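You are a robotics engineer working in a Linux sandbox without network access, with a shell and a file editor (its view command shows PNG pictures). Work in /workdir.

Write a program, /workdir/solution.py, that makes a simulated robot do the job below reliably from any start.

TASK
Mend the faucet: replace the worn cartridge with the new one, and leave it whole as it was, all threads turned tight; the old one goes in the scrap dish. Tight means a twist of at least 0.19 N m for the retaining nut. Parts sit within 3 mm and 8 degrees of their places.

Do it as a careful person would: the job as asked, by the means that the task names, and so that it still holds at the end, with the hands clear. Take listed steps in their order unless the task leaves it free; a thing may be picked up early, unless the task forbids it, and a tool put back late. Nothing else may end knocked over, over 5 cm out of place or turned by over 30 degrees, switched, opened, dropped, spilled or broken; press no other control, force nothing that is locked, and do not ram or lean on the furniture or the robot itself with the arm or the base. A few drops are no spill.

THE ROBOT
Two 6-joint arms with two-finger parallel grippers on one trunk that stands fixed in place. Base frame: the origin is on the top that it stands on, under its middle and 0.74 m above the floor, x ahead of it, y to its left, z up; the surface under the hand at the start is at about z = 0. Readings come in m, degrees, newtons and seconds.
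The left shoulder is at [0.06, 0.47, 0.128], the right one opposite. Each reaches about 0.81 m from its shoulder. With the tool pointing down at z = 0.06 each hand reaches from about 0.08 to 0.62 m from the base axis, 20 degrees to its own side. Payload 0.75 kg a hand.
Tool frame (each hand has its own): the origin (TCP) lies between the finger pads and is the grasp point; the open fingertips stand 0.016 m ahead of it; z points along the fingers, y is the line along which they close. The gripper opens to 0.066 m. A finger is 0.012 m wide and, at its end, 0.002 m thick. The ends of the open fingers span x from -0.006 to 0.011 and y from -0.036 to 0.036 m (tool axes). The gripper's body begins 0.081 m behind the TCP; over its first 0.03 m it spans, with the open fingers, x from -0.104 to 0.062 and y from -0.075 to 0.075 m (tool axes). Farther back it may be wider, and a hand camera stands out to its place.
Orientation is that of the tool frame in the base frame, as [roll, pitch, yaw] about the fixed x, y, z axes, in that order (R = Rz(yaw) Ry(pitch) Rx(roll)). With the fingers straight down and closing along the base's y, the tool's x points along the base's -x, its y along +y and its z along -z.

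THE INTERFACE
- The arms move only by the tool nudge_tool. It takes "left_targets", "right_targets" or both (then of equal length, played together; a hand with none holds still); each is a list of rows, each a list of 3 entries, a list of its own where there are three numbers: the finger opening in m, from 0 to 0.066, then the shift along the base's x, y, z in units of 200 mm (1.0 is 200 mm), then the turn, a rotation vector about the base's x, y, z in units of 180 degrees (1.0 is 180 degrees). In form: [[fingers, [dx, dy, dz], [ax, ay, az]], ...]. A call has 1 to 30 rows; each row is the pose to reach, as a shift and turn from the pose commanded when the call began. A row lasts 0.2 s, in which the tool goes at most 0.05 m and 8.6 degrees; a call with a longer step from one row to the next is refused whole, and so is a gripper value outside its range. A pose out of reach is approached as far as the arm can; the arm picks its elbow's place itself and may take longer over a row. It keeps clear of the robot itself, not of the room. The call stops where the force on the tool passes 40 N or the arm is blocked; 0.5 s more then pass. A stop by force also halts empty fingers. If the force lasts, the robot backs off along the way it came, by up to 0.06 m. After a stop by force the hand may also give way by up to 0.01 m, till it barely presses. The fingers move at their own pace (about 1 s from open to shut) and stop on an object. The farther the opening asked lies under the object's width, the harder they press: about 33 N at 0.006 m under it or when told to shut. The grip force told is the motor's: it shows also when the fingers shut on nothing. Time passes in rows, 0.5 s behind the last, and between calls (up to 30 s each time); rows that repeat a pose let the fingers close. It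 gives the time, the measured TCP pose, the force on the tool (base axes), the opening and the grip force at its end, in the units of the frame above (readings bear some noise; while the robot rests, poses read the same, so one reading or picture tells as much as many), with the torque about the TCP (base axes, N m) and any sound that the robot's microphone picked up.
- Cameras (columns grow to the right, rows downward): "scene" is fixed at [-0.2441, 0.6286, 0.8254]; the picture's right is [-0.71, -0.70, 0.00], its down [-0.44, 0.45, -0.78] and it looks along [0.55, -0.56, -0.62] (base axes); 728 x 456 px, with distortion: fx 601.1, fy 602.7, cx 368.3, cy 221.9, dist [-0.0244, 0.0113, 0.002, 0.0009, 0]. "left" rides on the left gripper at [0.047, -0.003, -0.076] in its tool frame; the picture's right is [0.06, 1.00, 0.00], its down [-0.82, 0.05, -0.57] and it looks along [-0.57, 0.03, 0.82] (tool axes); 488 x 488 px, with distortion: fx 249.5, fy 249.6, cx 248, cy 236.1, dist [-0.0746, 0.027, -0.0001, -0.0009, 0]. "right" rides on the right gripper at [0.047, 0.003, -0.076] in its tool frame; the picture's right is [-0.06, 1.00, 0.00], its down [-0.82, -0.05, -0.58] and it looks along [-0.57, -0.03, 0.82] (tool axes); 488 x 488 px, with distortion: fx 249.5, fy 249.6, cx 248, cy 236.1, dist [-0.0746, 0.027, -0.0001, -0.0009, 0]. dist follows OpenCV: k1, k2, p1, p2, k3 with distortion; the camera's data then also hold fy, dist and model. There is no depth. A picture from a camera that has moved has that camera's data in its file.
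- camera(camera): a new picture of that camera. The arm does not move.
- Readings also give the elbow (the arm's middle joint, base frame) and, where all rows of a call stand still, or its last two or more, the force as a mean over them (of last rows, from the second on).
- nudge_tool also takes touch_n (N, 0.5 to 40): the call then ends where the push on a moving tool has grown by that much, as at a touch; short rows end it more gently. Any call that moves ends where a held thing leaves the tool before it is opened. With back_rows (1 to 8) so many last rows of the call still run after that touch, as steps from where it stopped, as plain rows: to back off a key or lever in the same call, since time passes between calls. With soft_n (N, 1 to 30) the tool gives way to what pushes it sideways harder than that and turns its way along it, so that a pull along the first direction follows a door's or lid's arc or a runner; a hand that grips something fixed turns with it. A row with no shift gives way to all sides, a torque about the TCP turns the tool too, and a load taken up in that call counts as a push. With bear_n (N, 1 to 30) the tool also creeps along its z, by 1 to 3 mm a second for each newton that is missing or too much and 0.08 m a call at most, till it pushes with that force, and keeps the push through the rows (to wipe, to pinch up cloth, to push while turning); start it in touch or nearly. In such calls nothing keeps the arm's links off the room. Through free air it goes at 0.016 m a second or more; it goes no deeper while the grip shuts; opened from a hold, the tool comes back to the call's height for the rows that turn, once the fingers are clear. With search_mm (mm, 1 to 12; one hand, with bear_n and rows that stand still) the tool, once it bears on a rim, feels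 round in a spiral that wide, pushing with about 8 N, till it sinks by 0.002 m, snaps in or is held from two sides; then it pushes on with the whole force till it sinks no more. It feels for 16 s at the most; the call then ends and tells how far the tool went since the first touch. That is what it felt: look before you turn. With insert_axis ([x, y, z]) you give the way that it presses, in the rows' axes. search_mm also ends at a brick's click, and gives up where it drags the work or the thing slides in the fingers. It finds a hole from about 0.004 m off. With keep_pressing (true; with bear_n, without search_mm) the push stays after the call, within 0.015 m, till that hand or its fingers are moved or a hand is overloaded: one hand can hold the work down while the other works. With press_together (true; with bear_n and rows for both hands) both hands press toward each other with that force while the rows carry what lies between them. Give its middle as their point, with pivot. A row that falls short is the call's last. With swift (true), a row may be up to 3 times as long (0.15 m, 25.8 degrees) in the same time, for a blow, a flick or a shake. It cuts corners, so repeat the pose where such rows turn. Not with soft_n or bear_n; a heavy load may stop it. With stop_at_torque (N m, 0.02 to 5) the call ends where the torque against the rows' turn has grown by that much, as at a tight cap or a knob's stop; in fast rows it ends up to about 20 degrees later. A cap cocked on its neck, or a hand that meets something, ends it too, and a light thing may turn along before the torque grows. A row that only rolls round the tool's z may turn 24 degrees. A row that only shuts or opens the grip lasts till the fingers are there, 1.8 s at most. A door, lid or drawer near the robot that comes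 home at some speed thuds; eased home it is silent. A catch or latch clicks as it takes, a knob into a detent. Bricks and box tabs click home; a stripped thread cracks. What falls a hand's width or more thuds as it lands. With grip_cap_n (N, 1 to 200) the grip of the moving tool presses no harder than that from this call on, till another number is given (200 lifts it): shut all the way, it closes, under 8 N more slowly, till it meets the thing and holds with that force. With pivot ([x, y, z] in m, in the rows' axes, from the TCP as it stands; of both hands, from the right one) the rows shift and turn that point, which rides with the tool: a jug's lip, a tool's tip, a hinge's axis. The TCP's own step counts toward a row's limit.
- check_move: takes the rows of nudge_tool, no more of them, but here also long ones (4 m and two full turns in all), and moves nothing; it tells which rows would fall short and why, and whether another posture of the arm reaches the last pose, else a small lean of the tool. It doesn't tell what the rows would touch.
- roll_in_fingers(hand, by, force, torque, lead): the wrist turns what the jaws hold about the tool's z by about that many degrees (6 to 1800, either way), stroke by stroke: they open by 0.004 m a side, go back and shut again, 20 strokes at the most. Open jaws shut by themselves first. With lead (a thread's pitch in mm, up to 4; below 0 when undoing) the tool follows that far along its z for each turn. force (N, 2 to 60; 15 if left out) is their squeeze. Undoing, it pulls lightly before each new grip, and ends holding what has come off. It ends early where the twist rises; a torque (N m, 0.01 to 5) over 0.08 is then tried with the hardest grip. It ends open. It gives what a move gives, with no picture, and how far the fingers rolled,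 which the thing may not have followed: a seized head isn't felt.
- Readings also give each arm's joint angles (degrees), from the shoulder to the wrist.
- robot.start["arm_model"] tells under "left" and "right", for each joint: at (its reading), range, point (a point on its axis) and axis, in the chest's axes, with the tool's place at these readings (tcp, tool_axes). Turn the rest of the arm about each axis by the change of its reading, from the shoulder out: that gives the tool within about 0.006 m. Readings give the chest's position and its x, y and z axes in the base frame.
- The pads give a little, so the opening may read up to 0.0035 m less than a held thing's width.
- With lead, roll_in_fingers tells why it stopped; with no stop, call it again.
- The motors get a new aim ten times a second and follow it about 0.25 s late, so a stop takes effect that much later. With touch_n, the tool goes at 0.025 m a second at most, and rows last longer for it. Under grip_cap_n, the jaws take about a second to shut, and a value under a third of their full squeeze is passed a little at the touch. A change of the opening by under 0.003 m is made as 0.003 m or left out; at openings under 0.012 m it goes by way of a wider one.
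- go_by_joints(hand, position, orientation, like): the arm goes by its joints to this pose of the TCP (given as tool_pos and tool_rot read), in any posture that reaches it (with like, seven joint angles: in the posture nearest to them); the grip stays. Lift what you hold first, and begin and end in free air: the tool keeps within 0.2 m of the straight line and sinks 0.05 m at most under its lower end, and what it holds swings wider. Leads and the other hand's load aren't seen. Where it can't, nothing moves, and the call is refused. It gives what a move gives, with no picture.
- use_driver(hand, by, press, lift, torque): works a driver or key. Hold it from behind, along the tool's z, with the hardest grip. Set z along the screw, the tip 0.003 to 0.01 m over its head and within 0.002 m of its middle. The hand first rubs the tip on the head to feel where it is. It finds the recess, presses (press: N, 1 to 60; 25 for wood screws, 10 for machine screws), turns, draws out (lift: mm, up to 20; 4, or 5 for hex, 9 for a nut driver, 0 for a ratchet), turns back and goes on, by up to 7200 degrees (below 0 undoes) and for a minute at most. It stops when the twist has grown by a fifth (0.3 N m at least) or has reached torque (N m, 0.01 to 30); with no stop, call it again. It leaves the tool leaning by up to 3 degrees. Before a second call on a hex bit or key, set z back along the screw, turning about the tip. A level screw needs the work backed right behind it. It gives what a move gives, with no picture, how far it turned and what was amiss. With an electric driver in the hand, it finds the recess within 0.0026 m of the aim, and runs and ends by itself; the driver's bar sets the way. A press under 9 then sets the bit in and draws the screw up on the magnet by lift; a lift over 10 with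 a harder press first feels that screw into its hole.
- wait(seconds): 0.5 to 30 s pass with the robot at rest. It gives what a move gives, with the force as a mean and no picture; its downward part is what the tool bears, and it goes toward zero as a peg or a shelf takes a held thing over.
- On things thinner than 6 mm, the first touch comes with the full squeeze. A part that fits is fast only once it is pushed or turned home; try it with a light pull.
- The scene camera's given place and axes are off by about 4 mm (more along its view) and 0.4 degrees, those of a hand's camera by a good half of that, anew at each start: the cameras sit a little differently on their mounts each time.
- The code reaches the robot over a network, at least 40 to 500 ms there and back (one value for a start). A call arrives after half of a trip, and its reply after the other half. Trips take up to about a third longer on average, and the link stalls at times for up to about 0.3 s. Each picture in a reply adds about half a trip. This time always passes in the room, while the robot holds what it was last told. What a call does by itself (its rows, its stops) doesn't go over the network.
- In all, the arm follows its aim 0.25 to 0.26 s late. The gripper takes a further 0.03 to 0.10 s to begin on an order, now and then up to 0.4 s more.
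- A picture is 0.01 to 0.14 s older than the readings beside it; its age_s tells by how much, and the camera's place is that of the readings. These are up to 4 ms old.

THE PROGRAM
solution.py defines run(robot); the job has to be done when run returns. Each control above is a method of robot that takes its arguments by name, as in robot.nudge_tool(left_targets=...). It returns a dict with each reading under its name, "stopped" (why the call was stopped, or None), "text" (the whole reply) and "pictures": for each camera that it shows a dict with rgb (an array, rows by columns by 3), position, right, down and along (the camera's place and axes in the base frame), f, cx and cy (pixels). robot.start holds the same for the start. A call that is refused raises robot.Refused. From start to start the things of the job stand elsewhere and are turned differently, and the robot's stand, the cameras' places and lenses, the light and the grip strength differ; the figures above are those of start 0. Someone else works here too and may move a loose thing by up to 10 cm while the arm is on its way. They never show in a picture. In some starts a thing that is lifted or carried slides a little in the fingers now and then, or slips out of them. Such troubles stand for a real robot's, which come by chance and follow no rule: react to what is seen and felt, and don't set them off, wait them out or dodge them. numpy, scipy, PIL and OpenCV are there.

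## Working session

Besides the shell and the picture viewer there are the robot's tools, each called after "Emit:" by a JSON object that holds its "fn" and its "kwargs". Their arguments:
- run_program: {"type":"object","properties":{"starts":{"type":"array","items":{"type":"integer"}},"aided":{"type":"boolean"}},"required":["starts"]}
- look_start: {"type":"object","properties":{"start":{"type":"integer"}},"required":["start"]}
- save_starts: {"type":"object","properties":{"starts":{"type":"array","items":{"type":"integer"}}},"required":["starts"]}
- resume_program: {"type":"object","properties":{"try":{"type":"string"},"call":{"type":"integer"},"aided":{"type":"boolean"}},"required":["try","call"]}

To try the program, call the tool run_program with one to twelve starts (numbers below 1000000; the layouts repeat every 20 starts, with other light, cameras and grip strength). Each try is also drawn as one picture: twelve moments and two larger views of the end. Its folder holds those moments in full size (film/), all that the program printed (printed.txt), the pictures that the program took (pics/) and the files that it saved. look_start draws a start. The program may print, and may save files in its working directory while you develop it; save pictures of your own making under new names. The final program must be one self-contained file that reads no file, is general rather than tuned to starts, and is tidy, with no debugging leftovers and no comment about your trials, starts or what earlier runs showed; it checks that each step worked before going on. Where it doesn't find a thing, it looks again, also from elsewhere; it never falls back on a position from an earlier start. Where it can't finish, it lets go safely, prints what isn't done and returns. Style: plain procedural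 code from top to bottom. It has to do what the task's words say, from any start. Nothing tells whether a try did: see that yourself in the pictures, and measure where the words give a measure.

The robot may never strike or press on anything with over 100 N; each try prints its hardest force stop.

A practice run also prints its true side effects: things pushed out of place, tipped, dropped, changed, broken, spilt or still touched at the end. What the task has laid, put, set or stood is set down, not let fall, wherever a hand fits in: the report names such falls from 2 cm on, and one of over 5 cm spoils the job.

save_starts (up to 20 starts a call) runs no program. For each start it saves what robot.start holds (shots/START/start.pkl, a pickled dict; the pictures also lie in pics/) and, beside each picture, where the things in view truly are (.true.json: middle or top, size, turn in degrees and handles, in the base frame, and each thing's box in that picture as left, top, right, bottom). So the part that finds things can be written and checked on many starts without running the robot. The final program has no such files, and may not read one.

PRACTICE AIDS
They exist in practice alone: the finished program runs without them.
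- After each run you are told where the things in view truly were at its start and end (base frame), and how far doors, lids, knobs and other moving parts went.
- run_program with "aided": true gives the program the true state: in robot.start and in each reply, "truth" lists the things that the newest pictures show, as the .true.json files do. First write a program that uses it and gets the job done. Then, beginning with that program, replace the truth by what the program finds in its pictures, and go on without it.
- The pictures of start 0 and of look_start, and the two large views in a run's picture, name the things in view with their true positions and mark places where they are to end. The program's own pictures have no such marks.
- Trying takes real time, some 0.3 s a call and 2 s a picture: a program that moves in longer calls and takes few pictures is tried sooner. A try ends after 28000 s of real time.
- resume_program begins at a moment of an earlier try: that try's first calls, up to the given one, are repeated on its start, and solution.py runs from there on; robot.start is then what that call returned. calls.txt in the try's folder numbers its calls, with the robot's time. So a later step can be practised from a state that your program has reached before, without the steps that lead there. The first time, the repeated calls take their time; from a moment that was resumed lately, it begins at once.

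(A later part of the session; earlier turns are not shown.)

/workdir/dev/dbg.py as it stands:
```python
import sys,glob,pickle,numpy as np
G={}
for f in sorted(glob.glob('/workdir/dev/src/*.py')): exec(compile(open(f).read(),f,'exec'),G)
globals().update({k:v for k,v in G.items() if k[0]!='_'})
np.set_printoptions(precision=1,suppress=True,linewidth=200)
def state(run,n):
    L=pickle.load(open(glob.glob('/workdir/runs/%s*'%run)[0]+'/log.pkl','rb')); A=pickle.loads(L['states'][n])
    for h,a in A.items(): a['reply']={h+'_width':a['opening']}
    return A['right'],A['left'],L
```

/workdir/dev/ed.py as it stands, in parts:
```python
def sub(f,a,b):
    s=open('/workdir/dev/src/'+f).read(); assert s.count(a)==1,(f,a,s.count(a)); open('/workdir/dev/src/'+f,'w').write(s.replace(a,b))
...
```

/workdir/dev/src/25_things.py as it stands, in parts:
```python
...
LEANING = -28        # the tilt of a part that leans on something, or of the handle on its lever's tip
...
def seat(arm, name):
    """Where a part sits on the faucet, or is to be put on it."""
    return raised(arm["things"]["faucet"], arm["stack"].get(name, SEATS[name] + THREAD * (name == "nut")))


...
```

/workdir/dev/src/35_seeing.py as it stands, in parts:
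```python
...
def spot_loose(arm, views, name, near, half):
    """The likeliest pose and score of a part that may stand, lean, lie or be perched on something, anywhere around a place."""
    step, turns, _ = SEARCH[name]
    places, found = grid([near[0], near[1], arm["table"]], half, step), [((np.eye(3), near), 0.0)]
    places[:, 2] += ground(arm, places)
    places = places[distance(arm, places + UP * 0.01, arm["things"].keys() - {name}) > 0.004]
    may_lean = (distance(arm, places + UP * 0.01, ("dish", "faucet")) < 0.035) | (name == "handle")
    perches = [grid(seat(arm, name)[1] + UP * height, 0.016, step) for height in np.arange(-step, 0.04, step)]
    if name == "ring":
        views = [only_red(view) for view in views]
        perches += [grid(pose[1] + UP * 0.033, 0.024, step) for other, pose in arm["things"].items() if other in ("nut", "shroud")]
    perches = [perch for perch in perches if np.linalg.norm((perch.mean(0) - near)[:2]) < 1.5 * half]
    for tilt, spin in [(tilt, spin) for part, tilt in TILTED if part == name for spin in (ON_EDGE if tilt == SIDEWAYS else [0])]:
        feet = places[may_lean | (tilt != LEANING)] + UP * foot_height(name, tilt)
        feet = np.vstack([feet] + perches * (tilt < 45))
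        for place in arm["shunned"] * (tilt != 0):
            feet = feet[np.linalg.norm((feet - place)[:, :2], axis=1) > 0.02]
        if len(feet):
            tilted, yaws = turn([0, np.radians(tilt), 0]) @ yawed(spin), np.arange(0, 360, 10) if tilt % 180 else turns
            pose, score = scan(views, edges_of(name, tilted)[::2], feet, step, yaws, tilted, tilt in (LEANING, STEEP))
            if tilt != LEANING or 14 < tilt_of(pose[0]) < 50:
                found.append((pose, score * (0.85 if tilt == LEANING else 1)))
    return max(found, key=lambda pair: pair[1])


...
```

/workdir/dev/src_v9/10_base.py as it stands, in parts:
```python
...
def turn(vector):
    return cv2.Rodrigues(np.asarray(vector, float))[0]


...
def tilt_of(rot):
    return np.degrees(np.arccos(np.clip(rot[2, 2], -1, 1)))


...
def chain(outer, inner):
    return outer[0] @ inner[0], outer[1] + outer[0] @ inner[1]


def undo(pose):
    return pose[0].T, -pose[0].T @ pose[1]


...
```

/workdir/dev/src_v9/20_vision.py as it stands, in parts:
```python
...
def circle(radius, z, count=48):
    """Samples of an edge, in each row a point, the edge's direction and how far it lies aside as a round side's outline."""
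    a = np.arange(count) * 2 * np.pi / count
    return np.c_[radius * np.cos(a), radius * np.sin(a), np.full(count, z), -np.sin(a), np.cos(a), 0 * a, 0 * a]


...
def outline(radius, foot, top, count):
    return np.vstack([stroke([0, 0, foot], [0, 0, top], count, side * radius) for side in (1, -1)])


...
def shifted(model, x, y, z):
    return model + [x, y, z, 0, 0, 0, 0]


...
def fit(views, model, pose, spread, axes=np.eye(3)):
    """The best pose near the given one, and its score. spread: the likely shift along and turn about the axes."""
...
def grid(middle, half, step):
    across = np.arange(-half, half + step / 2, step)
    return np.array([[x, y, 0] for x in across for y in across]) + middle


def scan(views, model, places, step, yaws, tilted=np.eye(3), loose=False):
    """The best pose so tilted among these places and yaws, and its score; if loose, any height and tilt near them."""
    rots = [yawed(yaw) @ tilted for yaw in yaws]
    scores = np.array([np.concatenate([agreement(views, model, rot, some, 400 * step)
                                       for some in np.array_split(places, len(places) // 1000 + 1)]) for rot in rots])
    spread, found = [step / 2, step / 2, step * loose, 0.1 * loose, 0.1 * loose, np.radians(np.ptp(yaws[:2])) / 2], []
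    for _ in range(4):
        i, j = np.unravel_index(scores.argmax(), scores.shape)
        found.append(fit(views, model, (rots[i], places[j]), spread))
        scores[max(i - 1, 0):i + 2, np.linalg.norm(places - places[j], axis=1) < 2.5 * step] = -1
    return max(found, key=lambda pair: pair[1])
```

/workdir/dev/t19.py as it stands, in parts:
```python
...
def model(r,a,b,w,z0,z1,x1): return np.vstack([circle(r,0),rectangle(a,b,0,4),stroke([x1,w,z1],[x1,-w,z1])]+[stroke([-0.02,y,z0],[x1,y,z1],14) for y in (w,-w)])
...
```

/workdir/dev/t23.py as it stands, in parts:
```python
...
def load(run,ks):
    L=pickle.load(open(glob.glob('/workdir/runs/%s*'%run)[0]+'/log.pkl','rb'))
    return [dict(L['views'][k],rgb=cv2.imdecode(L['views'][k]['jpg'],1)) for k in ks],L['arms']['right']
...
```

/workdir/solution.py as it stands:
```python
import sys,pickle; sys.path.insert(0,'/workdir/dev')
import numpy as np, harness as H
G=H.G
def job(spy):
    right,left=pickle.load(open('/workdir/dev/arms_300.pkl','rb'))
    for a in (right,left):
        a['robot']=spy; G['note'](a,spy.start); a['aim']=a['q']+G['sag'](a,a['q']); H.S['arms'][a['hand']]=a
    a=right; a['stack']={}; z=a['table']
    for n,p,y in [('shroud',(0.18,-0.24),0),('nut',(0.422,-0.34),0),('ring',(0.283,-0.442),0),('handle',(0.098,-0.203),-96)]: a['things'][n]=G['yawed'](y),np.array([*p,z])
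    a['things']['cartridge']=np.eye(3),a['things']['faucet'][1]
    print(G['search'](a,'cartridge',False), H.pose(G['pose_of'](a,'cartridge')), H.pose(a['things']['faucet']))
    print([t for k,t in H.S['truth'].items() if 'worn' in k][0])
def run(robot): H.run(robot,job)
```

```bash
cd /workdir/dev; cat > t30.py <<'E'
from dbg import *
import cv2,time
r,l,L=state('067',8)
def V(k):
    v=dict(L['views'][k]); v['rgb']=cv2.imdecode(v['jpg'],1); v['edges']={}; v['mask']=1; return v
def P(p): return '%s t%s'%(p[1]*1000,np.degrees(p[0][:2,2]))
upper=np.vstack([circle(0.0175, 0.04, 24), circle(0.012, 0.0596, 16), outline(0.0175, 0.012, 0.04, 12),outline(0.012, 0.041, 0.0596, 8), outline(0.0055, 0.062, 0.084, 8)])
upper2=np.vstack([circle(0.0175, 0.04, 24), circle(0.012, 0.0596, 24), outline(0.0175, 0.012, 0.04, 10),outline(0.012, 0.041, 0.0596, 8), outline(0.0048, 0.062, 0.084, 6)])
for ks in ([1,2,3],[10,9,11],[11,9,10]):
  views=[V(k) for k in ks]
  for nm,m in [('whole',WHOLE_CARTRIDGE),('upper',upper),('upper2',upper2)]:
    for tilt in (-28,-18):
        step=0.003
        feet=np.vstack([grid(seat(r,'cartridge')[1]+UP*h,0.016,step) for h in np.arange(-step,0.04,step)])
        T=turn([0,np.radians(tilt),0]); t=time.time()
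        p,s=scan(views,m[::2],feet,step,np.arange(0,360,10),T,True); print(ks,nm,tilt,'%.2f'%s,P(p),'%.1f'%(time.time()-t))
E
python t30.py
```

```text
[1, 2, 3] whole -28 0.59 [212.9 -86.5 127.3] t[17.2  9.2] 2.0
[1, 2, 3] whole -18 0.71 [215.  -84.  125.7] t[14.5  6.5] 1.8
[1, 2, 3] upper -28 0.64 [214.4 -86.3 126.4] t[15.6  8.8] 1.5
[1, 2, 3] upper -18 0.68 [214.4 -85.1 125.7] t[15.4  7.5] 1.4
[1, 2, 3] upper2 -28 0.61 [210.3 -82.  126.2] t[20.8  3.3] 1.5
[1, 2, 3] upper2 -18 0.65 [214.6 -84.3 125.1] t[15.2  6.5] 1.4
[10, 9, 11] whole -28 0.48 [209.8 -88.3 126.9] t[21.6 11.3] 2.1
[10, 9, 11] whole -18 0.68 [214.5 -83.8 125.3] t[15.7  5.3] 1.9
[10, 9, 11] upper -28 0.54 [215.6 -88.6 126.3] t[14.4 11.9] 1.5
[10, 9, 11] upper -18 0.64 [215.  -84.1 124.4] t[14.4  6.1] 1.5
[10, 9, 11] upper2 -28 0.54 [210.8 -88.7 126.6] t[19.9 11.6] 1.5
[10, 9, 11] upper2 -18 0.64 [215.2 -84.3 124.4] t[14.3  6.2] 1.4
[11, 9, 10] whole -28 0.48 [209.8 -88.3 126.9] t[21.6 11.3] 2.0
[11, 9, 10] whole -18 0.68 [214.5 -83.8 125.3] t[15.7  5.3] 1.8
[11, 9, 10] upper -28 0.54 [215.6 -88.6 126.3] t[14.4 11.9] 1.4
[11, 9, 10] upper -18 0.64 [215.  -84.1 124.4] t[14.4  6.1] 1.5
[11, 9, 10] upper2 -28 0.54 [210.8 -88.7 126.6] t[19.9 11.6] 1.4
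[11, 9, 10] upper2 -18 0.64 [215.2 -84.3 124.4] t[14.3  6.2] 1.5
```

```bash
cd /workdir/dev; cat ed.py; cat > e70.py <<'E'
from ed import *
sub(V,'''    spread, found = [step / 2, step / 2, step * loose, 0.1 * loose, 0.1 * loose, np.radians(np.ptp(yaws[:2])) / 2], []
    for _ in range(4):
        i, j = np.unravel_index(scores.argmax(), scores.shape)
        found.append(fit(views, model, (rots[i], places[j]), spread))
''','''    spread, found = [step / 2, step / 2, step * loose, 0.1 * loose, 0.1 * loose, np.radians(np.ptp(yaws[:2])) / 2], []
    pivot = np.eye(3), model[:, :3].mean(0) * loose
    for _ in range(4):
        i, j = np.unravel_index(scores.argmax(), scores.shape)
        pose, score = fit(views, shifted(model, *-pivot[1]), chain((rots[i], places[j]), pivot), spread)
        found.append((chain(pose, undo(pivot)), score))
''')
E
PYTHONPATH=. python e70.py; python t30.py | grep whole
```

```text
def sub(f,a,b):
    s=open('/workdir/dev/src/'+f).read(); assert s.count(a)==1,(f,a,s.count(a)); open('/workdir/dev/src/'+f,'w').write(s.replace(a,b))
def between(f,a,b,new):
    s=open('/workdir/dev/src/'+f).read(); i=s.index(a); j=s.index(b,i) if b else len(s); open('/workdir/dev/src/'+f,'w').write(s[:i]+new+s[j:])
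B,V,T,R,S,H,N,J='10_base.py 20_vision.py 25_things.py 30_travel.py 35_seeing.py 40_handling.py 45_nut.py 50_job.py'.split()
[1, 2, 3] whole -28 0.72 [214.8 -83.9 126.1] t[14.9  6.3] 2.0
[1, 2, 3] whole -18 0.72 [214.8 -83.9 125.4] t[14.9  6.3] 1.8
[10, 9, 11] whole -28 0.68 [214.9 -83.8 125.2] t[14.7  5.4] 2.0
[10, 9, 11] whole -18 0.68 [214.6 -83.8 125.3] t[15.6  5.3] 1.8
[11, 9, 10] whole -28 0.68 [214.9 -83.8 125.2] t[14.7  5.4] 2.0
[11, 9, 10] whole -18 0.68 [214.6 -83.8 125.3] t[15.6  5.3] 1.8
```

```bash
cd /workdir/dev; cat > e71.py <<'E'
from ed import *
sub(S,"if tilt != LEANING or 14 < tilt_of(pose[0]) < 50:","if tilt != LEANING or 11 < tilt_of(pose[0]) < 50:")
E
PYTHONPATH=. python e71.py; cd ..; python - <<'E'
s=open('solution.py').read()
s=s.replace("def run(robot)","    G['attempt'](G['scrap'],'cartridge',right,left)\ndef run(robot)")
open('solution.py','w').write(s)
E
```

```text
(no output)
```

Emit:
{"fn": "resume_program", "kwargs": {"try": "064_start300", "call": 295, "aided": true}}

```text
start 300: the program ran to its end; ended at 792 s after 64 calls; force stops 0; side effects: none; picture: runs/068_start300/film.png
truly, at the start (base frame, m): faucet body middle [0.183, -0.034, 0.065], turned -61.0 degrees; new cartridge middle [0.241, 0.24, 0.042], turned -70.0 degrees; chrome shroud middle [0.207, -0.078, 0.143], turned -61.0 degrees; faucet handle middle [0.193, -0.053, 0.189], turned -61.0 degrees; worn cartridge middle [0.207, -0.078, 0.147], turned -61.0 degrees; scrap dish top [0.297, -0.31, 0.004], turned -111.0 degrees; scrap dish middle [0.297, -0.31, 0.014], turned -111.0 degrees; faucet leaflet middle [0.505, -0.005, 0.133], turned -93.0 degrees
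truly, at the end (base frame, m): faucet body middle [0.183, -0.034, 0.065], turned -61.0 degrees; new cartridge middle [0.241, 0.24, 0.042], turned -70.0 degrees; pressure ring middle [0.278, -0.434, 0.004], turned -112.0 degrees; chrome shroud middle [0.173, -0.234, 0.017], turned 124.0 degrees; retaining nut middle [0.416, -0.331, 0.017], turned -141.0 degrees; faucet handle middle [0.095, -0.168, 0.019], turned -96.0 degrees; worn cartridge middle [0.296, -0.31, 0.046], turned -147.0 degrees; scrap dish top [0.297, -0.31, 0.004], turned -111.0 degrees; scrap dish middle [0.297, -0.31, 0.014], turned -111.0 degrees; faucet leaflet middle [0.505, -0.005, 0.133], turned -93.0 degrees
0.5856564621372305 [214.8 -84.1 126. ] y-171.4 t[15.4  6.8] [215.9 -82.9   3.6] y-61.7 t[0. 0.]
{'name': 'worn cartridge', 'centre': [0.217, -0.074, 0.162], 'size': [0.035, 0.042, 0.084], 'yaw': -64.0, 'tilt': 17, 'foot_top_z': [0.115, 0.208]}
calls 64 real 131 s
```

```bash
cd /workdir/dev; cat > stub_perch.py <<'E'
import sys,zlib; sys.path.insert(0,'/workdir/dev')
import numpy as np, harness as H
G=H.G
def _cg(arm,view,f=G['check_grip']):
    f(arm,view)
    if H.S['phase'][-1:]==['mount']: H.S['phase'][-1]='descent'; H.S['way']=0
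G['check_grip']=_cg
def run(robot):
    rng=np.random.default_rng(zlib.crc32(np.ascontiguousarray(robot.start['pictures']['scene']['rgb']).tobytes()))
    seq=[(n,'lift_clear',0.012,b) for n,b in [('handle',0.035),('shroud',0.07),('nut',0.06),('ring',0.06),('cartridge',0.06)]]+[(n,'descent',0.025,0.07) for n in ('cartridge','ring','nut','shroud','handle')]
    H.FAULTS[:]=[(seq[i][0],round(rng.uniform(*seq[i][2:]),3),seq[i][1]) for i in sorted(rng.choice(len(seq),5,replace=False))]
    print(H.FAULTS); H.run(robot); print('left over',H.FAULTS)
E
cp stub_perch.py ../solution.py
```

```text
(no output)
```

Emit:
{"fn": "run_program", "kwargs": {"starts": [178,179,180,181,182,183], "aided": true}}

```text
start 178: the program ran to its end; ended at 2207 s after 939 calls; force stops 1, the hardest at 50 N; side effects: none; picture: runs/069_start178/film.png
truly, at the start (base frame, m): faucet body middle [0.148, -0.045, 0.065], turned -86.0 degrees; new cartridge middle [0.222, 0.175, 0.042], turned -91.0 degrees; chrome shroud middle [0.152, -0.095, 0.143], turned -86.0 degrees; faucet handle middle [0.15, -0.066, 0.189], turned -86.0 degrees; worn cartridge middle [0.152, -0.095, 0.147], turned -86.0 degrees; scrap dish top [0.224, -0.36, 0.004], turned -90.0 degrees; scrap dish middle [0.224, -0.36, 0.014], turned -90.0 degrees
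truly, at the end (base frame, m): faucet body middle [0.148, -0.045, 0.065], turned -86.0 degrees; new cartridge middle [0.222, 0.175, 0.042], turned -91.0 degrees; pressure ring middle [0.447, -0.419, 0.004], turned -69.0 degrees; chrome shroud middle [0.143, -0.234, 0.017], turned 136.0 degrees; retaining nut middle [0.287, -0.196, 0.017], turned 44.0 degrees; faucet handle middle [0.371, -0.371, 0.019], turned -162.0 degrees; worn cartridge middle [0.15, -0.091, 0.157], turned -75.0 degrees; scrap dish top [0.224, -0.36, 0.004], turned -90.0 degrees; scrap dish middle [0.224, -0.36, 0.014], turned -90.0 degrees; faucet leaflet middle [0.448, -0.064, 0.133], turned -90.0 degrees
[('shroud', 0.064, 'lift_clear'), ('nut', 0.044, 'lift_clear'), ('ring', 0.031, 'lift_clear'), ('cartridge', 0.044, 'lift_clear'), ('handle', 0.07, 'descent')]
Mishap: the shroud slipped in the fingers.
Mishap: the nut slipped in the fingers.
Mishap: the ring slipped in the fingers.
Mishap: the cartridge slipped in the fingers.
Mishap: the cartridge isn't between the fingers.
Mishap: the cartridge isn't between the fingers.
Mishap: the cartridge isn't between the fingers.
Mishap: the cartridge isn't between the fingers.
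Mishap: the left arm was stopped (stopped in row 15 (left hand): the force on the tool passed its limit at 50 N (the readings are from after the stop); the commanded pose is now the measured one).
Stopped, because the tries with the cartridge keep failing. Not done: put the worn cartridge in the dish, put the cartridge on, put the ring on, put the nut on, put the shroud on, put the handle on.
calls 939 real 2543 s
left over [('handle', 0.07, 'descent')]

start 179: the program ran to its end; ended at 1042 s after 587 calls; force stops 0; side effects: none; picture: runs/069_start179/film.png
truly, at the start (base frame, m): faucet body middle [0.253, -0.096, 0.065], turned -79.0 degrees; new cartridge middle [0.236, 0.227, 0.042], turned -114.0 degrees; chrome shroud middle [0.263, -0.145, 0.143], turned -79.0 degrees; faucet handle middle [0.257, -0.117, 0.189], turned -79.0 degrees; worn cartridge middle [0.263, -0.145, 0.147], turned -79.0 degrees; scrap dish top [0.297, -0.342, 0.004], turned -88.0 degrees; scrap dish middle [0.297, -0.342, 0.014], turned -88.0 degrees
truly, at the end (base frame, m): faucet body middle [0.253, -0.096, 0.065], turned -79.0 degrees; new cartridge middle [0.262, -0.146, 0.147], turned -78.0 degrees; chrome shroud middle [0.262, -0.146, 0.143], turned 62.0 degrees; faucet handle middle [0.257, -0.117, 0.189], turned -79.0 degrees; worn cartridge middle [0.298, -0.344, 0.046], turned -151.0 degrees; scrap dish top [0.298, -0.342, 0.004], turned -88.0 degrees; scrap dish middle [0.298, -0.342, 0.014], turned -88.0 degrees
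[('handle', 0.032, 'lift_clear'), ('shroud', 0.019, 'lift_clear'), ('ring', 0.043, 'lift_clear'), ('cartridge', 0.047, 'descent'), ('handle', 0.034, 'descent')]
Mishap: the handle slipped in the fingers.
Mishap: the right arm was stopped (injected slip of the shroud).
Mishap: the ring slipped in the fingers.
Mishap: the cartridge slipped in the fingers.
The faucet is mended.
calls 587 real 875 s
left over [('handle', 0.034, 'descent')]

start 180: the program ran to its end; ended at 1181 s after 590 calls; force stops 0; side effects: none; picture: runs/069_start180/film.png
truly, at the start (base frame, m): faucet body middle [0.183, -0.034, 0.065], turned -61.0 degrees; new cartridge middle [0.241, 0.24, 0.042], turned -70.0 degrees; chrome shroud middle [0.207, -0.078, 0.143], turned -61.0 degrees; faucet handle middle [0.193, -0.053, 0.189], turned -61.0 degrees; worn cartridge middle [0.207, -0.078, 0.147], turned -61.0 degrees; scrap dish top [0.297, -0.31, 0.004], turned -111.0 degrees; scrap dish middle [0.297, -0.31, 0.014], turned -111.0 degrees; faucet leaflet middle [0.505, -0.005, 0.133], turned -93.0 degrees
truly, at the end (base frame, m): faucet body middle [0.182, -0.035, 0.065], turned -61.0 degrees; new cartridge middle [0.207, -0.078, 0.147], turned -60.0 degrees; chrome shroud middle [0.207, -0.078, 0.143], turned -47.0 degrees; retaining nut middle [0.207, -0.078, 0.14], turned -53.0 degrees; faucet handle middle [0.193, -0.053, 0.189], turned -61.0 degrees; worn cartridge middle [0.298, -0.31, 0.046], turned -147.0 degrees; scrap dish top [0.297, -0.31, 0.004], turned -111.0 degrees; scrap dish middle [0.297, -0.31, 0.014], turned -111.0 degrees
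[('handle', 0.035, 'lift_clear'), ('shroud', 0.053, 'lift_clear'), ('cartridge', 0.045, 'descent'), ('nut', 0.037, 'descent'), ('shroud', 0.059, 'descent')]
Mishap: the handle slipped in the fingers.
Mishap: the shroud slipped in the fingers.
Mishap: the right arm was stopped (injected slip of the cartridge).
Mishap: the nut slipped in the fingers.
Mishap: the shroud slipped in the fingers.
The faucet is mended.
calls 590 real 1065 s
left over []

start 181: the program ran to its end; ended at 1114 s after 523 calls; force stops 0; side effects: none; picture: runs/069_start181/film.png
truly, at the start (base frame, m): faucet body middle [0.2, -0.093, 0.065], turned -45.0 degrees; new cartridge middle [0.275, 0.202, 0.042], turned -104.0 degrees; chrome shroud middle [0.236, -0.128, 0.143], turned -45.0 degrees; faucet handle middle [0.215, -0.108, 0.189], turned -45.0 degrees; scrap dish top [0.262, -0.327, 0.004], turned -77.0 degrees; scrap dish middle [0.262, -0.327, 0.014], turned -77.0 degrees
truly, at the end (base frame, m): faucet body middle [0.2, -0.093, 0.065], turned -45.0 degrees; new cartridge middle [0.235, -0.128, 0.147], turned -44.0 degrees; chrome shroud middle [0.236, -0.128, 0.143], turned -50.0 degrees; faucet handle middle [0.215, -0.109, 0.189], turned -44.0 degrees; worn cartridge middle [0.266, -0.327, 0.046], turned -143.0 degrees; scrap dish top [0.263, -0.327, 0.004], turned -77.0 degrees; scrap dish middle [0.263, -0.327, 0.014], turned -77.0 degrees
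[('handle', 0.03, 'lift_clear'), ('cartridge', 0.038, 'descent'), ('nut', 0.067, 'descent'), ('shroud', 0.053, 'descent'), ('handle', 0.063, 'descent')]
Mishap: the handle slipped in the fingers.
Mishap: the cartridge slipped in the fingers.
Mishap: the nut slipped in the fingers.
Mishap: the shroud slipped in the fingers.
The faucet is mended.
calls 523 real 897 s
left over [('handle', 0.063, 'descent')]

start 182: the program ran to its end; ended at 1086 s after 516 calls; force stops 0; side effects: none; picture: runs/069_start182/film.png
truly, at the start (base frame, m): faucet body middle [0.144, -0.015, 0.065], turned -83.0 degrees; new cartridge middle [0.242, 0.255, 0.042], turned -89.0 degrees; chrome shroud middle [0.15, -0.064, 0.143], turned -83.0 degrees; faucet handle middle [0.147, -0.036, 0.189], turned -83.0 degrees; worn cartridge middle [0.15, -0.064, 0.147], turned -83.0 degrees; scrap dish top [0.259, -0.313, 0.004], turned -73.0 degrees; scrap dish middle [0.259, -0.313, 0.014], turned -73.0 degrees
truly, at the end (base frame, m): faucet body middle [0.144, -0.015, 0.065], turned -83.0 degrees; new cartridge middle [0.15, -0.065, 0.147], turned -83.0 degrees; chrome shroud middle [0.15, -0.064, 0.143], turned -83.0 degrees; faucet handle middle [0.147, -0.036, 0.189], turned -84.0 degrees; worn cartridge middle [0.263, -0.312, 0.046], turned -142.0 degrees; scrap dish top [0.259, -0.313, 0.004], turned -73.0 degrees; scrap dish middle [0.259, -0.313, 0.014], turned -73.0 degrees
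[('shroud', 0.051, 'lift_clear'), ('nut', 0.017, 'lift_clear'), ('ring', 0.031, 'lift_clear'), ('cartridge', 0.05, 'lift_clear'), ('shroud', 0.061, 'descent')]
Mishap: the shroud slipped in the fingers.
Mishap: the nut slipped in the fingers.
Mishap: the ring slipped in the fingers.
The faucet is mended.
calls 516 real 858 s
left over [('cartridge', 0.05, 'lift_clear'), ('shroud', 0.061, 'descent')]

start 183: the program ran to its end; ended at 1001 s after 517 calls; force stops 0; side effects: none; picture: runs/069_start183/film.png
truly, at the start (base frame, m): faucet body middle [0.236, 0.026, 0.065], turned -69.0 degrees; new cartridge middle [0.349, 0.214, 0.042], turned -100.0 degrees; chrome shroud middle [0.253, -0.021, 0.143], turned -69.0 degrees; faucet handle middle [0.243, 0.006, 0.189], turned -69.0 degrees; worn cartridge middle [0.253, -0.021, 0.147], turned -69.0 degrees; scrap dish top [0.358, -0.317, 0.004], turned -75.0 degrees; scrap dish middle [0.358, -0.317, 0.014], turned -75.0 degrees; faucet leaflet middle [0.6, -0.022, 0.133], turned -91.0 degrees
truly, at the end (base frame, m): faucet body middle [0.236, 0.026, 0.065], turned -69.0 degrees; new cartridge middle [0.254, -0.02, 0.147], turned -69.0 degrees; chrome shroud middle [0.254, -0.02, 0.143], turned -70.0 degrees; faucet handle middle [0.243, 0.006, 0.189], turned -70.0 degrees; worn cartridge middle [0.361, -0.316, 0.046], turned -153.0 degrees; scrap dish top [0.358, -0.317, 0.004], turned -75.0 degrees; scrap dish middle [0.358, -0.317, 0.014], turned -75.0 degrees
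[('handle', 0.014, 'lift_clear'), ('shroud', 0.044, 'lift_clear'), ('cartridge', 0.056, 'lift_clear'), ('nut', 0.054, 'descent'), ('handle', 0.04, 'descent')]
Mishap: the handle slipped in the fingers.
Mishap: the shroud slipped in the fingers.
Mishap: the handle doesn't go onto its seat.
The faucet is mended.
calls 517 real 809 s
left over [('cartridge', 0.056, 'lift_clear'), ('nut', 0.054, 'descent'), ('handle', 0.04, 'descent')]
```

```bash
cd /workdir; cp dev/src_v9/*.py /tmp/ 2>/dev/null; cat dev/src/*.py > solution.py; grep -n "!!" runs/069_start178/log.txt | cut -c1-120; awk '/cartridge slipped/{f=1} f' runs/069_start178/log.txt | grep -v "scan#\|travel" | cut -c1-190 | head -90
```

```text
57:  79  !! Mishap: the shroud slipped in the fingers.
148: 164  !! Mishap: the nut slipped in the fingers.
208: 210  !! Mishap: the ring slipped in the fingers.
267: 259  !! Mishap: the cartridge slipped in the fingers.
471: 366  !! Mishap: the cartridge isn't between the fingers.
675: 474  !! Mishap: the cartridge isn't between the fingers.
871: 573  !! Mishap: the cartridge isn't between the fingers.
1075: 680  !! Mishap: the cartridge isn't between the fingers.
1207: 741  !! Mishap: the left arm was stopped (stopped in row 15 (left hand): the force on the tool passed its limit at
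1598: 930  !! Stopped, because the tries with the cartridge keep failing. Not done: put the worn cartridge in the dish, 
 259  !! Mishap: the cartridge slipped in the fingers.
 259  free_hand() right
 261   fingers(0.066) -> 0.066 [148.  -95.6 220.4] y-86.2 t[-1.2 -1.6] F[-1.2 -4.1  0.8] Mz -0.06 w 66.0
 262  search(cartridge) right
 270   search(cartridge) right
 292  search(cartridge) left
 315  rake(cartridge) left
 316   fingers(0) -> 0 [299.4 420.4 279.8] y-179.8 t[-0.2 -0.1] F[ 5.  -2.1  3. ] Mz -0.09 w 0.0
 319     fit#197 v[86] 101 0.38 [210.9  89.1  15.9] y-87.2 t[  2.8 -57.2] d [-8.7 -3.8  0. ] 5.7
 319     SIGHT cartridge  1 True 0.38
 322   settle([204.7  73.3  65.2] y60.0 t[-14.7   8.5]) ->  [204.5  73.2  65.6] y59.9 t[-14.6   8.5] F[ 0.7 -1.   3.8] Mz 0.05 w 0.0
 326   lower([204.7  73.3  45.2] y60.0 t[-14.7   8.5], 0.003) -> 0.002942 [204.3  73.2  48.1] y60.0 t[-14.9   8.3] F[ 1.1  1.1 13.6] Mz -0.01 w 0.0
 328   lift_clear(cartridge) ->  [250.7  46.8 132.9] y60.1 t[-14.9   8.5] F[ 0.9 -0.1 -5.1] Mz -0.04 w 0.0
 329   fingers(0.066) -> 0.066 [251.   47.2 136.4] y60.2 t[-14.9   8.5] F[ 0.9 -0.7 -4.7] Mz -0.08 w 66.0
 329   search(cartridge) left
 337    search(cartridge) left
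 360  fetch(cartridge) right
 360   pick(cartridge) right
 363      fit#245 v[100] 101 0.35 [216.3 -59.5  48.8] y88.2 t[ 1.8 57.3] d [ 6.8 11.9  0. ] -0.9
 363      SIGHT cartridge  1 True 0.35
 366      fit#246 v[100, 101] 101 0.27 [216.6 -59.6  47.6] y88.5 t[ 1.5 57.3] d [ 0.2 -0.1 -1.3] 0.4
 366      SIGHT cartridge  2 False 0.27
 366  !! Mishap: the cartridge isn't between the fingers.
 366  free_hand() right
 368   fingers(0.066) -> 0.066 [220.9   2.   54.4] y-82.0 t[-26.5 -15.4] F[ 4.6 10.  -0.8] Mz -0.15 w 66.0
 369  search(cartridge) right
 377   search(cartridge) right
 399  search(cartridge) left
 422  rake(cartridge) left
 423   fingers(0) -> 0 [299.3 420.8 279.8] y-179.5 t[ 0.1 -0.1] F[7.4 0.1 5.1] Mz -0.13 w 0.0
 426     fit#345 v[124] 101 0.38 [210.9  85.2  15.9] y-87.1 t[  2.9 -57.2] d [-9.3 -5.3  0. ] 6.2
 426     SIGHT cartridge  1 True 0.38
 430   settle([204.7  69.4  65.2] y60.0 t[-14.7   8.5]) ->  [204.8  69.6  64.4] y59.9 t[-14.8   8.8] F[ 1.7 -3.   0.5] Mz -0.04 w 0.0
 434   lower([204.7  69.4  45.2] y60.0 t[-14.7   8.5], 0.003) -> 0.003111 [205.3  68.5  48.3] y60.2 t[-14.9   8.2] F[ 2.5 -4.1 14. ] Mz -0.06 w 0.0
 436   lift_clear(cartridge) ->  [251.   43.8 134.2] y60.3 t[-15.   9.] F[ 0.3  0.3 -6. ] Mz -0.09 w 0.0
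 437   fingers(0.066) -> 0.0655 [250.7  43.4 137.8] y60.2 t[-14.9   8.7] F[-0.5  1.9 -2.8] Mz -0.01 w 65.5
 437   search(cartridge) left
 445    search(cartridge) left
 468  fetch(cartridge) right
 468   pick(cartridge) right
 471      fit#393 v[138] 101 0.36 [215.9 -69.4  48.8] y95.9 t[-5.9 57. ] d [ 6.6 -0.8  0. ] 7.2
 471      SIGHT cartridge  1 True 0.36
 474      fit#394 v[138, 139] 101 0.32 [216.5 -69.7  49.8] y96.4 t[-6.4 56.9] d [ 0.6 -0.2  0.9] 0.5
 474      SIGHT cartridge  2 False 0.32
 474  !! Mishap: the cartridge isn't between the fingers.
 474  free_hand() right
 476   fingers(0.066) -> 0.066 [212.8  -8.8  58.8] y-74.4 t[-23.3 -18.6] F[-2.3 -5.5 -0.9] Mz -0.05 w 66.0
 477  search(cartridge) right
 499  search(cartridge) left
 522  rake(cartridge) left
 523   fingers(0) -> 0 [300.2 420.3 279.8] y-179.6 t[-0.1 -0.2] F[ 5.8 -1.3  3.5] Mz -0.10 w 0.0
 526     fit#489 v[158] 101 0.35 [213.6  91.5  15.9] y-84.4 t[  5.6 -57. ] d [-6.5 -2.8  0. ] 8.8
 526     SIGHT cartridge  1 True 0.35
 529   settle([207.3  71.6  65.2] y-90.0 t[-16.9   0. ]) ->  [207.1  71.4  66.2] y-89.8 t[-17.  -0.] F[-1.4  1.5 -0.7] Mz 0.00 w 0.0
 533   lower([207.3  71.6  45.2] y-90.0 t[-16.9   0. ], 0.003) -> 0.002359 [207.9  71.1  47.5] y-90.2 t[-17.3  -0.3] F[ 2.9 -1.  13.7] Mz -0.07 w 0.0
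 535   lift_clear(cartridge) ->  [259.7  71.5 134.1] y-89.7 t[-17.6   0.1] F[ 0.8 -0.5 -4.3] Mz -0.10 w 0.0
 536   fingers(0.066) -> 0.066 [259.9  71.2 136.5] y-89.7 t[-17.4  -0.2] F[ 2.  -4.2 -3.1] Mz 0.08 w 66.0
 536   search(cartridge) left
 544    search(cartridge) left
 567  fetch(cartridge) right
 567   pick(cartridge) right
 570      fit#537 v[172] 101 0.37 [216.1 -69.8  48.8] y95.9 t[-5.9 57. ] d [ 6.4 -2.6  0. ] 7.1
 570      SIGHT cartridge  1 True 0.37
 573      fit#538 v[172, 173] 101 0.31 [216.2 -69.3  47.9] y96.0 t[-5.9 57. ] d [ 0.1  0.5 -0.9] 0.0
 573      SIGHT cartridge  2 False 0.31
 573  !! Mishap: the cartridge isn't between the fingers.
 573  free_hand() right
 575   fingers(0.066) -> 0.066 [212.6 -10.   55.9] y-76.6 t[-25.5 -17.8] F[-2.7 -5.2 -0.7] Mz 0.00 w 66.0
 576  search(cartridge) right
 584   search(cartridge) right
 606  search(cartridge) left
 629  rake(cartridge) left
 630   fingers(0) -> 0 [300.1 420.5 280.8] y-179.9 t[ 0.  -0.2] F[ 5.6 -1.2  4.9] Mz -0.10 w 0.0
 633     fit#637 v[196] 101 0.39 [213.5  86.7  15.9] y-84.0 t[  6. -57.] d [-6.3 -3.4  0. ] 9.0
 633     SIGHT cartridge  1 True 0.39
 636   settle([207.4  66.8  65.2] y-90.0 t[-16.9   0. ]) ->  [207.1  66.9  66. ] y-90.1 t[-16.9   0.1] F[-0.6  2.  -2.1] Mz -0.04 w 0.0
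 640   lower([207.4  66.8  45.2] y-90.0 t[-16.9   0. ], 0.003) -> 0.002543 [206.9  66.9  47.7] y-90.2 t[-17.3  -0.2] F[ 0.6  1.7 13.4] Mz 0.00 w 0.0
 642   lift_clear(cartridge) ->  [260.6  67.7 133.6] y-89.9 t[-17.4   0.5] F[ 0.1  0.1 -5. ] Mz -0.09 w 0.0
 643   fingers(0.066) -> 0.066 [260.6  67.4 135.4] y-89.8 t[-17.2   0.2] F[ 1.1 -2.3 -3. ] Mz 0.03 w 66.0
 643   search(cartridge) left
 651    search(cartridge) left
 674  fetch(cartridge) right
 674   pick(cartridge) right
 677      fit#685 v[210] 101 0.36 [216.9 -67.8  48.8] y96.6 t[-6.6 56.9] d [7.5 2.4 0. ] 7.9
 677      SIGHT cartridge  1 True 0.36
 680      fit#686 v[210, 211] 101 0.29 [217.3 -69.4  48.3] y96.8 t[-6.8 56.9] d [ 0.4 -1.5 -0.5] 0.1
 680      SIGHT cartridge  2 False 0.29
 680  !! Mishap: the cartridge isn't between the fingers.
 680  free_hand() right
 682   fingers(0.066) -> 0.066 [213.5  -9.3  50.5] y-73.7 t[-23.1 -18.9] F[ 5.7 13.2  0.5] Mz -0.02 w 66.0
```

```bash
cd /workdir; sed -n 255,290p runs/069_start178/log.txt | cut -c1-190; sed -n 1185,1210p runs/069_start178/log.txt | cut -c1-190; tail -10 runs/069_start178/log.txt; cd dev; cat > sh2.py <<'E'
import sys,pickle,glob,cv2,numpy as np
L=pickle.load(open(glob.glob('/workdir/runs/%s*'%sys.argv[1])[0]+'/log.pkl','rb'))
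ims=[]
for k in sys.argv[2:]:
    im=cv2.imdecode(L['views'][int(k)]['jpg'],1)[...,::-1].copy(); cv2.putText(im,k,(4,16),0,0.6,(0,255,255),2); ims.append(im)
while len(ims)%3: ims.append(0*ims[0])
cv2.imwrite('/workdir/v/a.png',np.vstack([np.hstack(ims[i:i+3]) for i in range(0,len(ims),3)]))
E
python sh2.py 069_start178 64 65 66 86 100 101
```

```text
 249      fit#94 v[61] 48 1.08 [149.  -96.6  -0.8] y-85.8 t[0. 0.] d [-0.4 -0.3  0. ] 0.0
 249      fit#95 v[61] 128 0.55 [148.8 -96.8  -0.8] y-85.8 t[0. 0.] d [-0.7 -0.5  0. ] -0.0
 249      SIGHT faucet ['cartridge'] 1 True 0.55
 252      fit#96 v[61, 62] 48 0.99 [149.1 -96.6  -0.8] y-85.8 t[0. 0.] d [0.3 0.2 0. ] -0.1
 252      fit#97 v[61, 62] 128 0.55 [149.  -96.8  -0.6] y-85.8 t[0. 0.] d [0.2 0.  0.1] -0.0
 252      SIGHT faucet ['cartridge'] 2 True 0.55
 255    settle([149.  -96.8 184.4] y-85.8 t[0. 0.]) ->  [149.3 -96.2 185.2] y-85.9 t[-0.2  0.1] F[ 0.1 -0.7  0.1] Mz -0.01 w 39.5
 256    fingers(0) -> 0.007 [149.2 -96.2 185.3] y-85.9 t[-0.2  0.1] F[0.  1.5 0. ] Mz -0.01 w 7.0
 257      fit#98 v[63] 128 0.29 [148.1 -96.1 103.3] y-85.9 t[0. 0.] d [-0.9  0.7 -1.1] -0.0
 257        H worn cartridge below TCP 73.3 tilt 8 z 0.112 w 0.0 
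 259        H worn cartridge below TCP 65.9 tilt 8 z 0.112 w 0.0 SLID
 259        STOP injected slip of the cartridge
 259  !! Mishap: the cartridge slipped in the fingers.
 259  free_hand() right
 261   fingers(0.066) -> 0.066 [148.  -95.6 220.4] y-86.2 t[-1.2 -1.6] F[-1.2 -4.1  0.8] Mz -0.06 w 66.0
 262  search(cartridge) right
 265   travel([ 190.3 -123.2  280. ] y-33.3 t[0. 0.]) ->  [ 191.1 -123.3  277.2] y-33.5 t[ 1.3 -0.9] F[ 2.6 10.6  4.4] Mz -0.11 w 66.0
 267   travel([ 128.8 -141.7  280. ] y-113.3 t[0. 0.]) ->  [ 129.3 -141.3  278.5] y-112.9 t[-1.1  0.4] F[2.1 9.2 4.4] Mz 0.10 w 66.0
 269   travel([102.6 -76.  280. ] y156.7 t[0. 0.]) ->  [102.4 -77.9 279.8] y157.0 t[-0.1  1.9] F[-1.4 -9.1 -5.6] Mz 0.09 w 66.0
 270     scan#99 v[65, 66, 67] 40 0.85 [148.4 -96.4   0.8] y-86.1 t[0. 0.] 0.4s
 270     scan#100 v[65, 66, 67] 64 0.39 [146.  -91.7 114.8] y-55.8 t[0. 0.] 1.6s
 270     scan#101 v[65, 66, 67] 60 0.42 [182.6  18.7  34.9] y-60.0 t[-16.1  17.7] 6.6s
 270     scan#102 v[65, 66, 67] 51 0.44 [181.    9.9  48.8] y99.1 t[-9.  56.6] 9.0s
 270   search(cartridge) right
 273    travel([ 280. -380.  270.] y150.0 t[-8.6  5. ]) ->  [ 279.6 -379.4  269.8] y150.0 t[-8.7  5.5] F[6.7 1.2 3.3] Mz 0.02 w 66.0
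 275    travel([ 260. -270.  270.] y-160.0 t[0. 0.]) ->  [ 259.7 -269.1  268.7] y-159.8 t[-0.9 -0.2] F[-4.5 -4.2 -4.7] Mz -0.07 w 66.0
 277    travel([ 300. -180.  270.] y180.0 t[0. 0.]) ->  [ 298.3 -179.3  270.7] y-179.8 t[-0.1  0.2] F[-5.8 -7.5 -5.9] Mz 0.10 w 66.0
 280    travel([270. -60. 260.] y-170.0 t[9.8 1.7]) ->  [271.5 -59.9 258.2] y-170.2 t[9.8 1.9] F[1.3 6.6 4.7] Mz -0.08 w 66.0
 282    travel([180. -60. 260.] y-120.0 t[-5.  -8.6]) ->  [180.1 -60.4 261.4] y-120.1 t[-4.8 -7.5] F[ -3.5 -11.9  -6.4] Mz -0.09 w 66.0
 284    travel([ 190. -140.  260.] y-90.0 t[0.  9.9]) ->  [ 191.4 -139.6  261.5] y-89.6 t[0.1 8.6] F[2.8 8.7 4.3] Mz -0.04 w 66.0
 286    travel([ 300. -100.  260.] y-40.0 t[ 7.6 -6.4]) ->  [ 299.6 -100.4  263.9] y-40.4 t[ 8.2 -7.3] F[-5.  -7.7 -5. ] Mz -0.06 w 66.0
 289    travel([ 340. -270.  250.] y-80.0 t[  2.6 -14.6]) ->  [ 339.8 -269.8  249.4] y-79.9 t[  2.3 -15.1] F[7.  6.8 3.9] Mz 0.08 w 66.0
 290      scan#103 v[69, 70, 71, 72, 73, 74, 75, 76] 40 0.38 [149.1 -96.3   0.8] y-85.7 t[0. 0.] 1.0s
 290      scan#104 v[69, 75, 76] 64 0.00 [-100.  -588.     0.8] y-75.0 t[0. 0.] 0.2s
 290      scan#105 v[69, 75, 76] 51 0.07 [   5.3 -588.7   18.3] y8.4 t[56.7  8.4] 0.9s
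 290      scan#106 v[75, 76, 69] 64 0.07 [  47.7 -284.2    0.8] y-47.1 t[0. 0.] 0.4s
 733     scan#771 v[232, 230, 231] 51 0.43 [232.  -42.9  15.9] y-92.5 t[ -2.5 -57.2] 1.5s
 733     scan#772 v[227, 233, 228] 64 0.13 [243.9 192.2  -1.6] y72.2 t[0. 0.] 0.4s
 733     scan#773 v[227, 233, 228] 60 0.26 [208.7 103.7  -0.2] y71.1 t[ 12.9 -20.6] 0.2s
 733     scan#774 v[227, 233, 228] 51 0.34 [324.4 125.2  15.9] y-78.8 t[ 11.1 -56.2] 1.7s
 733     scan#775 v[226, 227, 233] 64 0.11 [367.9 330.9  -1.6] y15.4 t[0. 0.] 0.4s
 733     scan#776 v[226, 227, 233] 51 0.32 [340.5 279.3  15.9] y91.0 t[-1.  57.3] 2.0s
 733     scan#777 v[226, 227, 228] 64 0.14 [375.5 487.3  -1.6] y91.0 t[0. 0.] 0.4s
 733     scan#778 v[226, 227, 228] 51 0.39 [302.2 466.5  15.9] y-90.7 t[ -0.7 -57.3] 2.0s
 733     scan#779 v[228, 227, 233] 64 0.18 [424.2 183.6  -1.6] y-16.0 t[0. 0.] 0.3s
 733     scan#780 v[228, 227, 233] 51 0.26 [525.8 268.   15.9] y76.1 t[13.7 55.6] 1.5s
 733     scan#781 v[227, 226, 228] 64 0.17 [524.8 324.2  -1.6] y-93.0 t[0. 0.] 0.4s
 733     scan#782 v[227, 226, 228] 51 0.37 [392.2 409.   15.9] y-91.5 t[ -1.5 -57.3] 2.2s
 733     scan#783 v[226, 227, 228] 64 0.18 [410.7 487.5  -1.6] y-86.8 t[0. 0.] 0.4s
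 733     scan#784 v[226, 227, 228] 51 0.38 [464.3 509.8  15.9] y-110.6 t[-20.2 -53.6] 2.2s
 735  travel([300. 420. 280.] y180.0 t[0. 0.]) ->  [300.4 419.7 280.5] y179.9 t[ 0.1 -0. ] F[ 5.4 -1.8  4.8] Mz -0.07 w 66.0
 736  travel([ 300. -420.  280.] y180.0 t[0. 0.]) ->  [ 300.1 -419.1  278.6] y-179.8 t[-0.   0.6] F[-5.5 -1.8 -6.2] Mz 0.10 w 66.0
 736  fetch(cartridge) left
 736   pick(cartridge) left
 738    travel([219.5  87.5 137.9] y86.4 t[ 0. -0.]) ->  [221.   87.2 139.4] y86.8 t[ 0.2 -0.1] F[-0.2 -0.7  3.7] Mz -0.01 w 60.0
 739      fit#785 v[234] 101 0.41 [213.6  87.2  15.9] y-90.0 t[ -0.  -57.3] d [-6.5 -9.2  0. ] 3.6
 739      SIGHT cartridge  1 True 0.41
 741        STOP stopped in row 15 (left hand): the force on the tool passed its limit at 50 N (the readings are from after the stop); the commanded pose is now the measured one
 741  !! Mishap: the left arm was stopped (stopped in row 15 (left hand): the force on the tool passed its limit at 50 N (the readings are from after the stop); the commanded pose is now the
 741  free_hand() left
 743   fingers(0.066) -> 0.066 [214.   77.4  48.9] y90.0 t[-0.  -0.8] F[ 0.2 -2.3  2.1] Mz 0.00 w 66.0
 744  search(cartridge) left
 939  END
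 939    F faucet body [0.148, -0.045, 0.065] -86.0 0 [0.0, 0.129]
 939    F new cartridge [0.222, 0.175, 0.042] -91.0 0 [0.0, 0.084]
 939    F chrome shroud [0.143, -0.234, 0.017] 136.0 0 [0.0, 0.034]
 939    F faucet handle [0.371, -0.371, 0.019] -162.0 0 [0.0, 0.039]
 939    F worn cartridge [0.15, -0.091, 0.157] -75.0 8 [0.112, 0.201]
 939    F scrap dish [0.224, -0.36, 0.014] -90.0 0 [0.0, 0.028]
 939    F faucet leaflet [0.448, -0.064, 0.133] -90.0 0 [0.0, 0.265]
 939    F retaining nut [0.287, -0.196, 0.017] 44.0 0 [0.0, 0.033]
 939    F pressure ring [0.447, -0.419, 0.004] -69.0 0 [0.0, 0.008]
```

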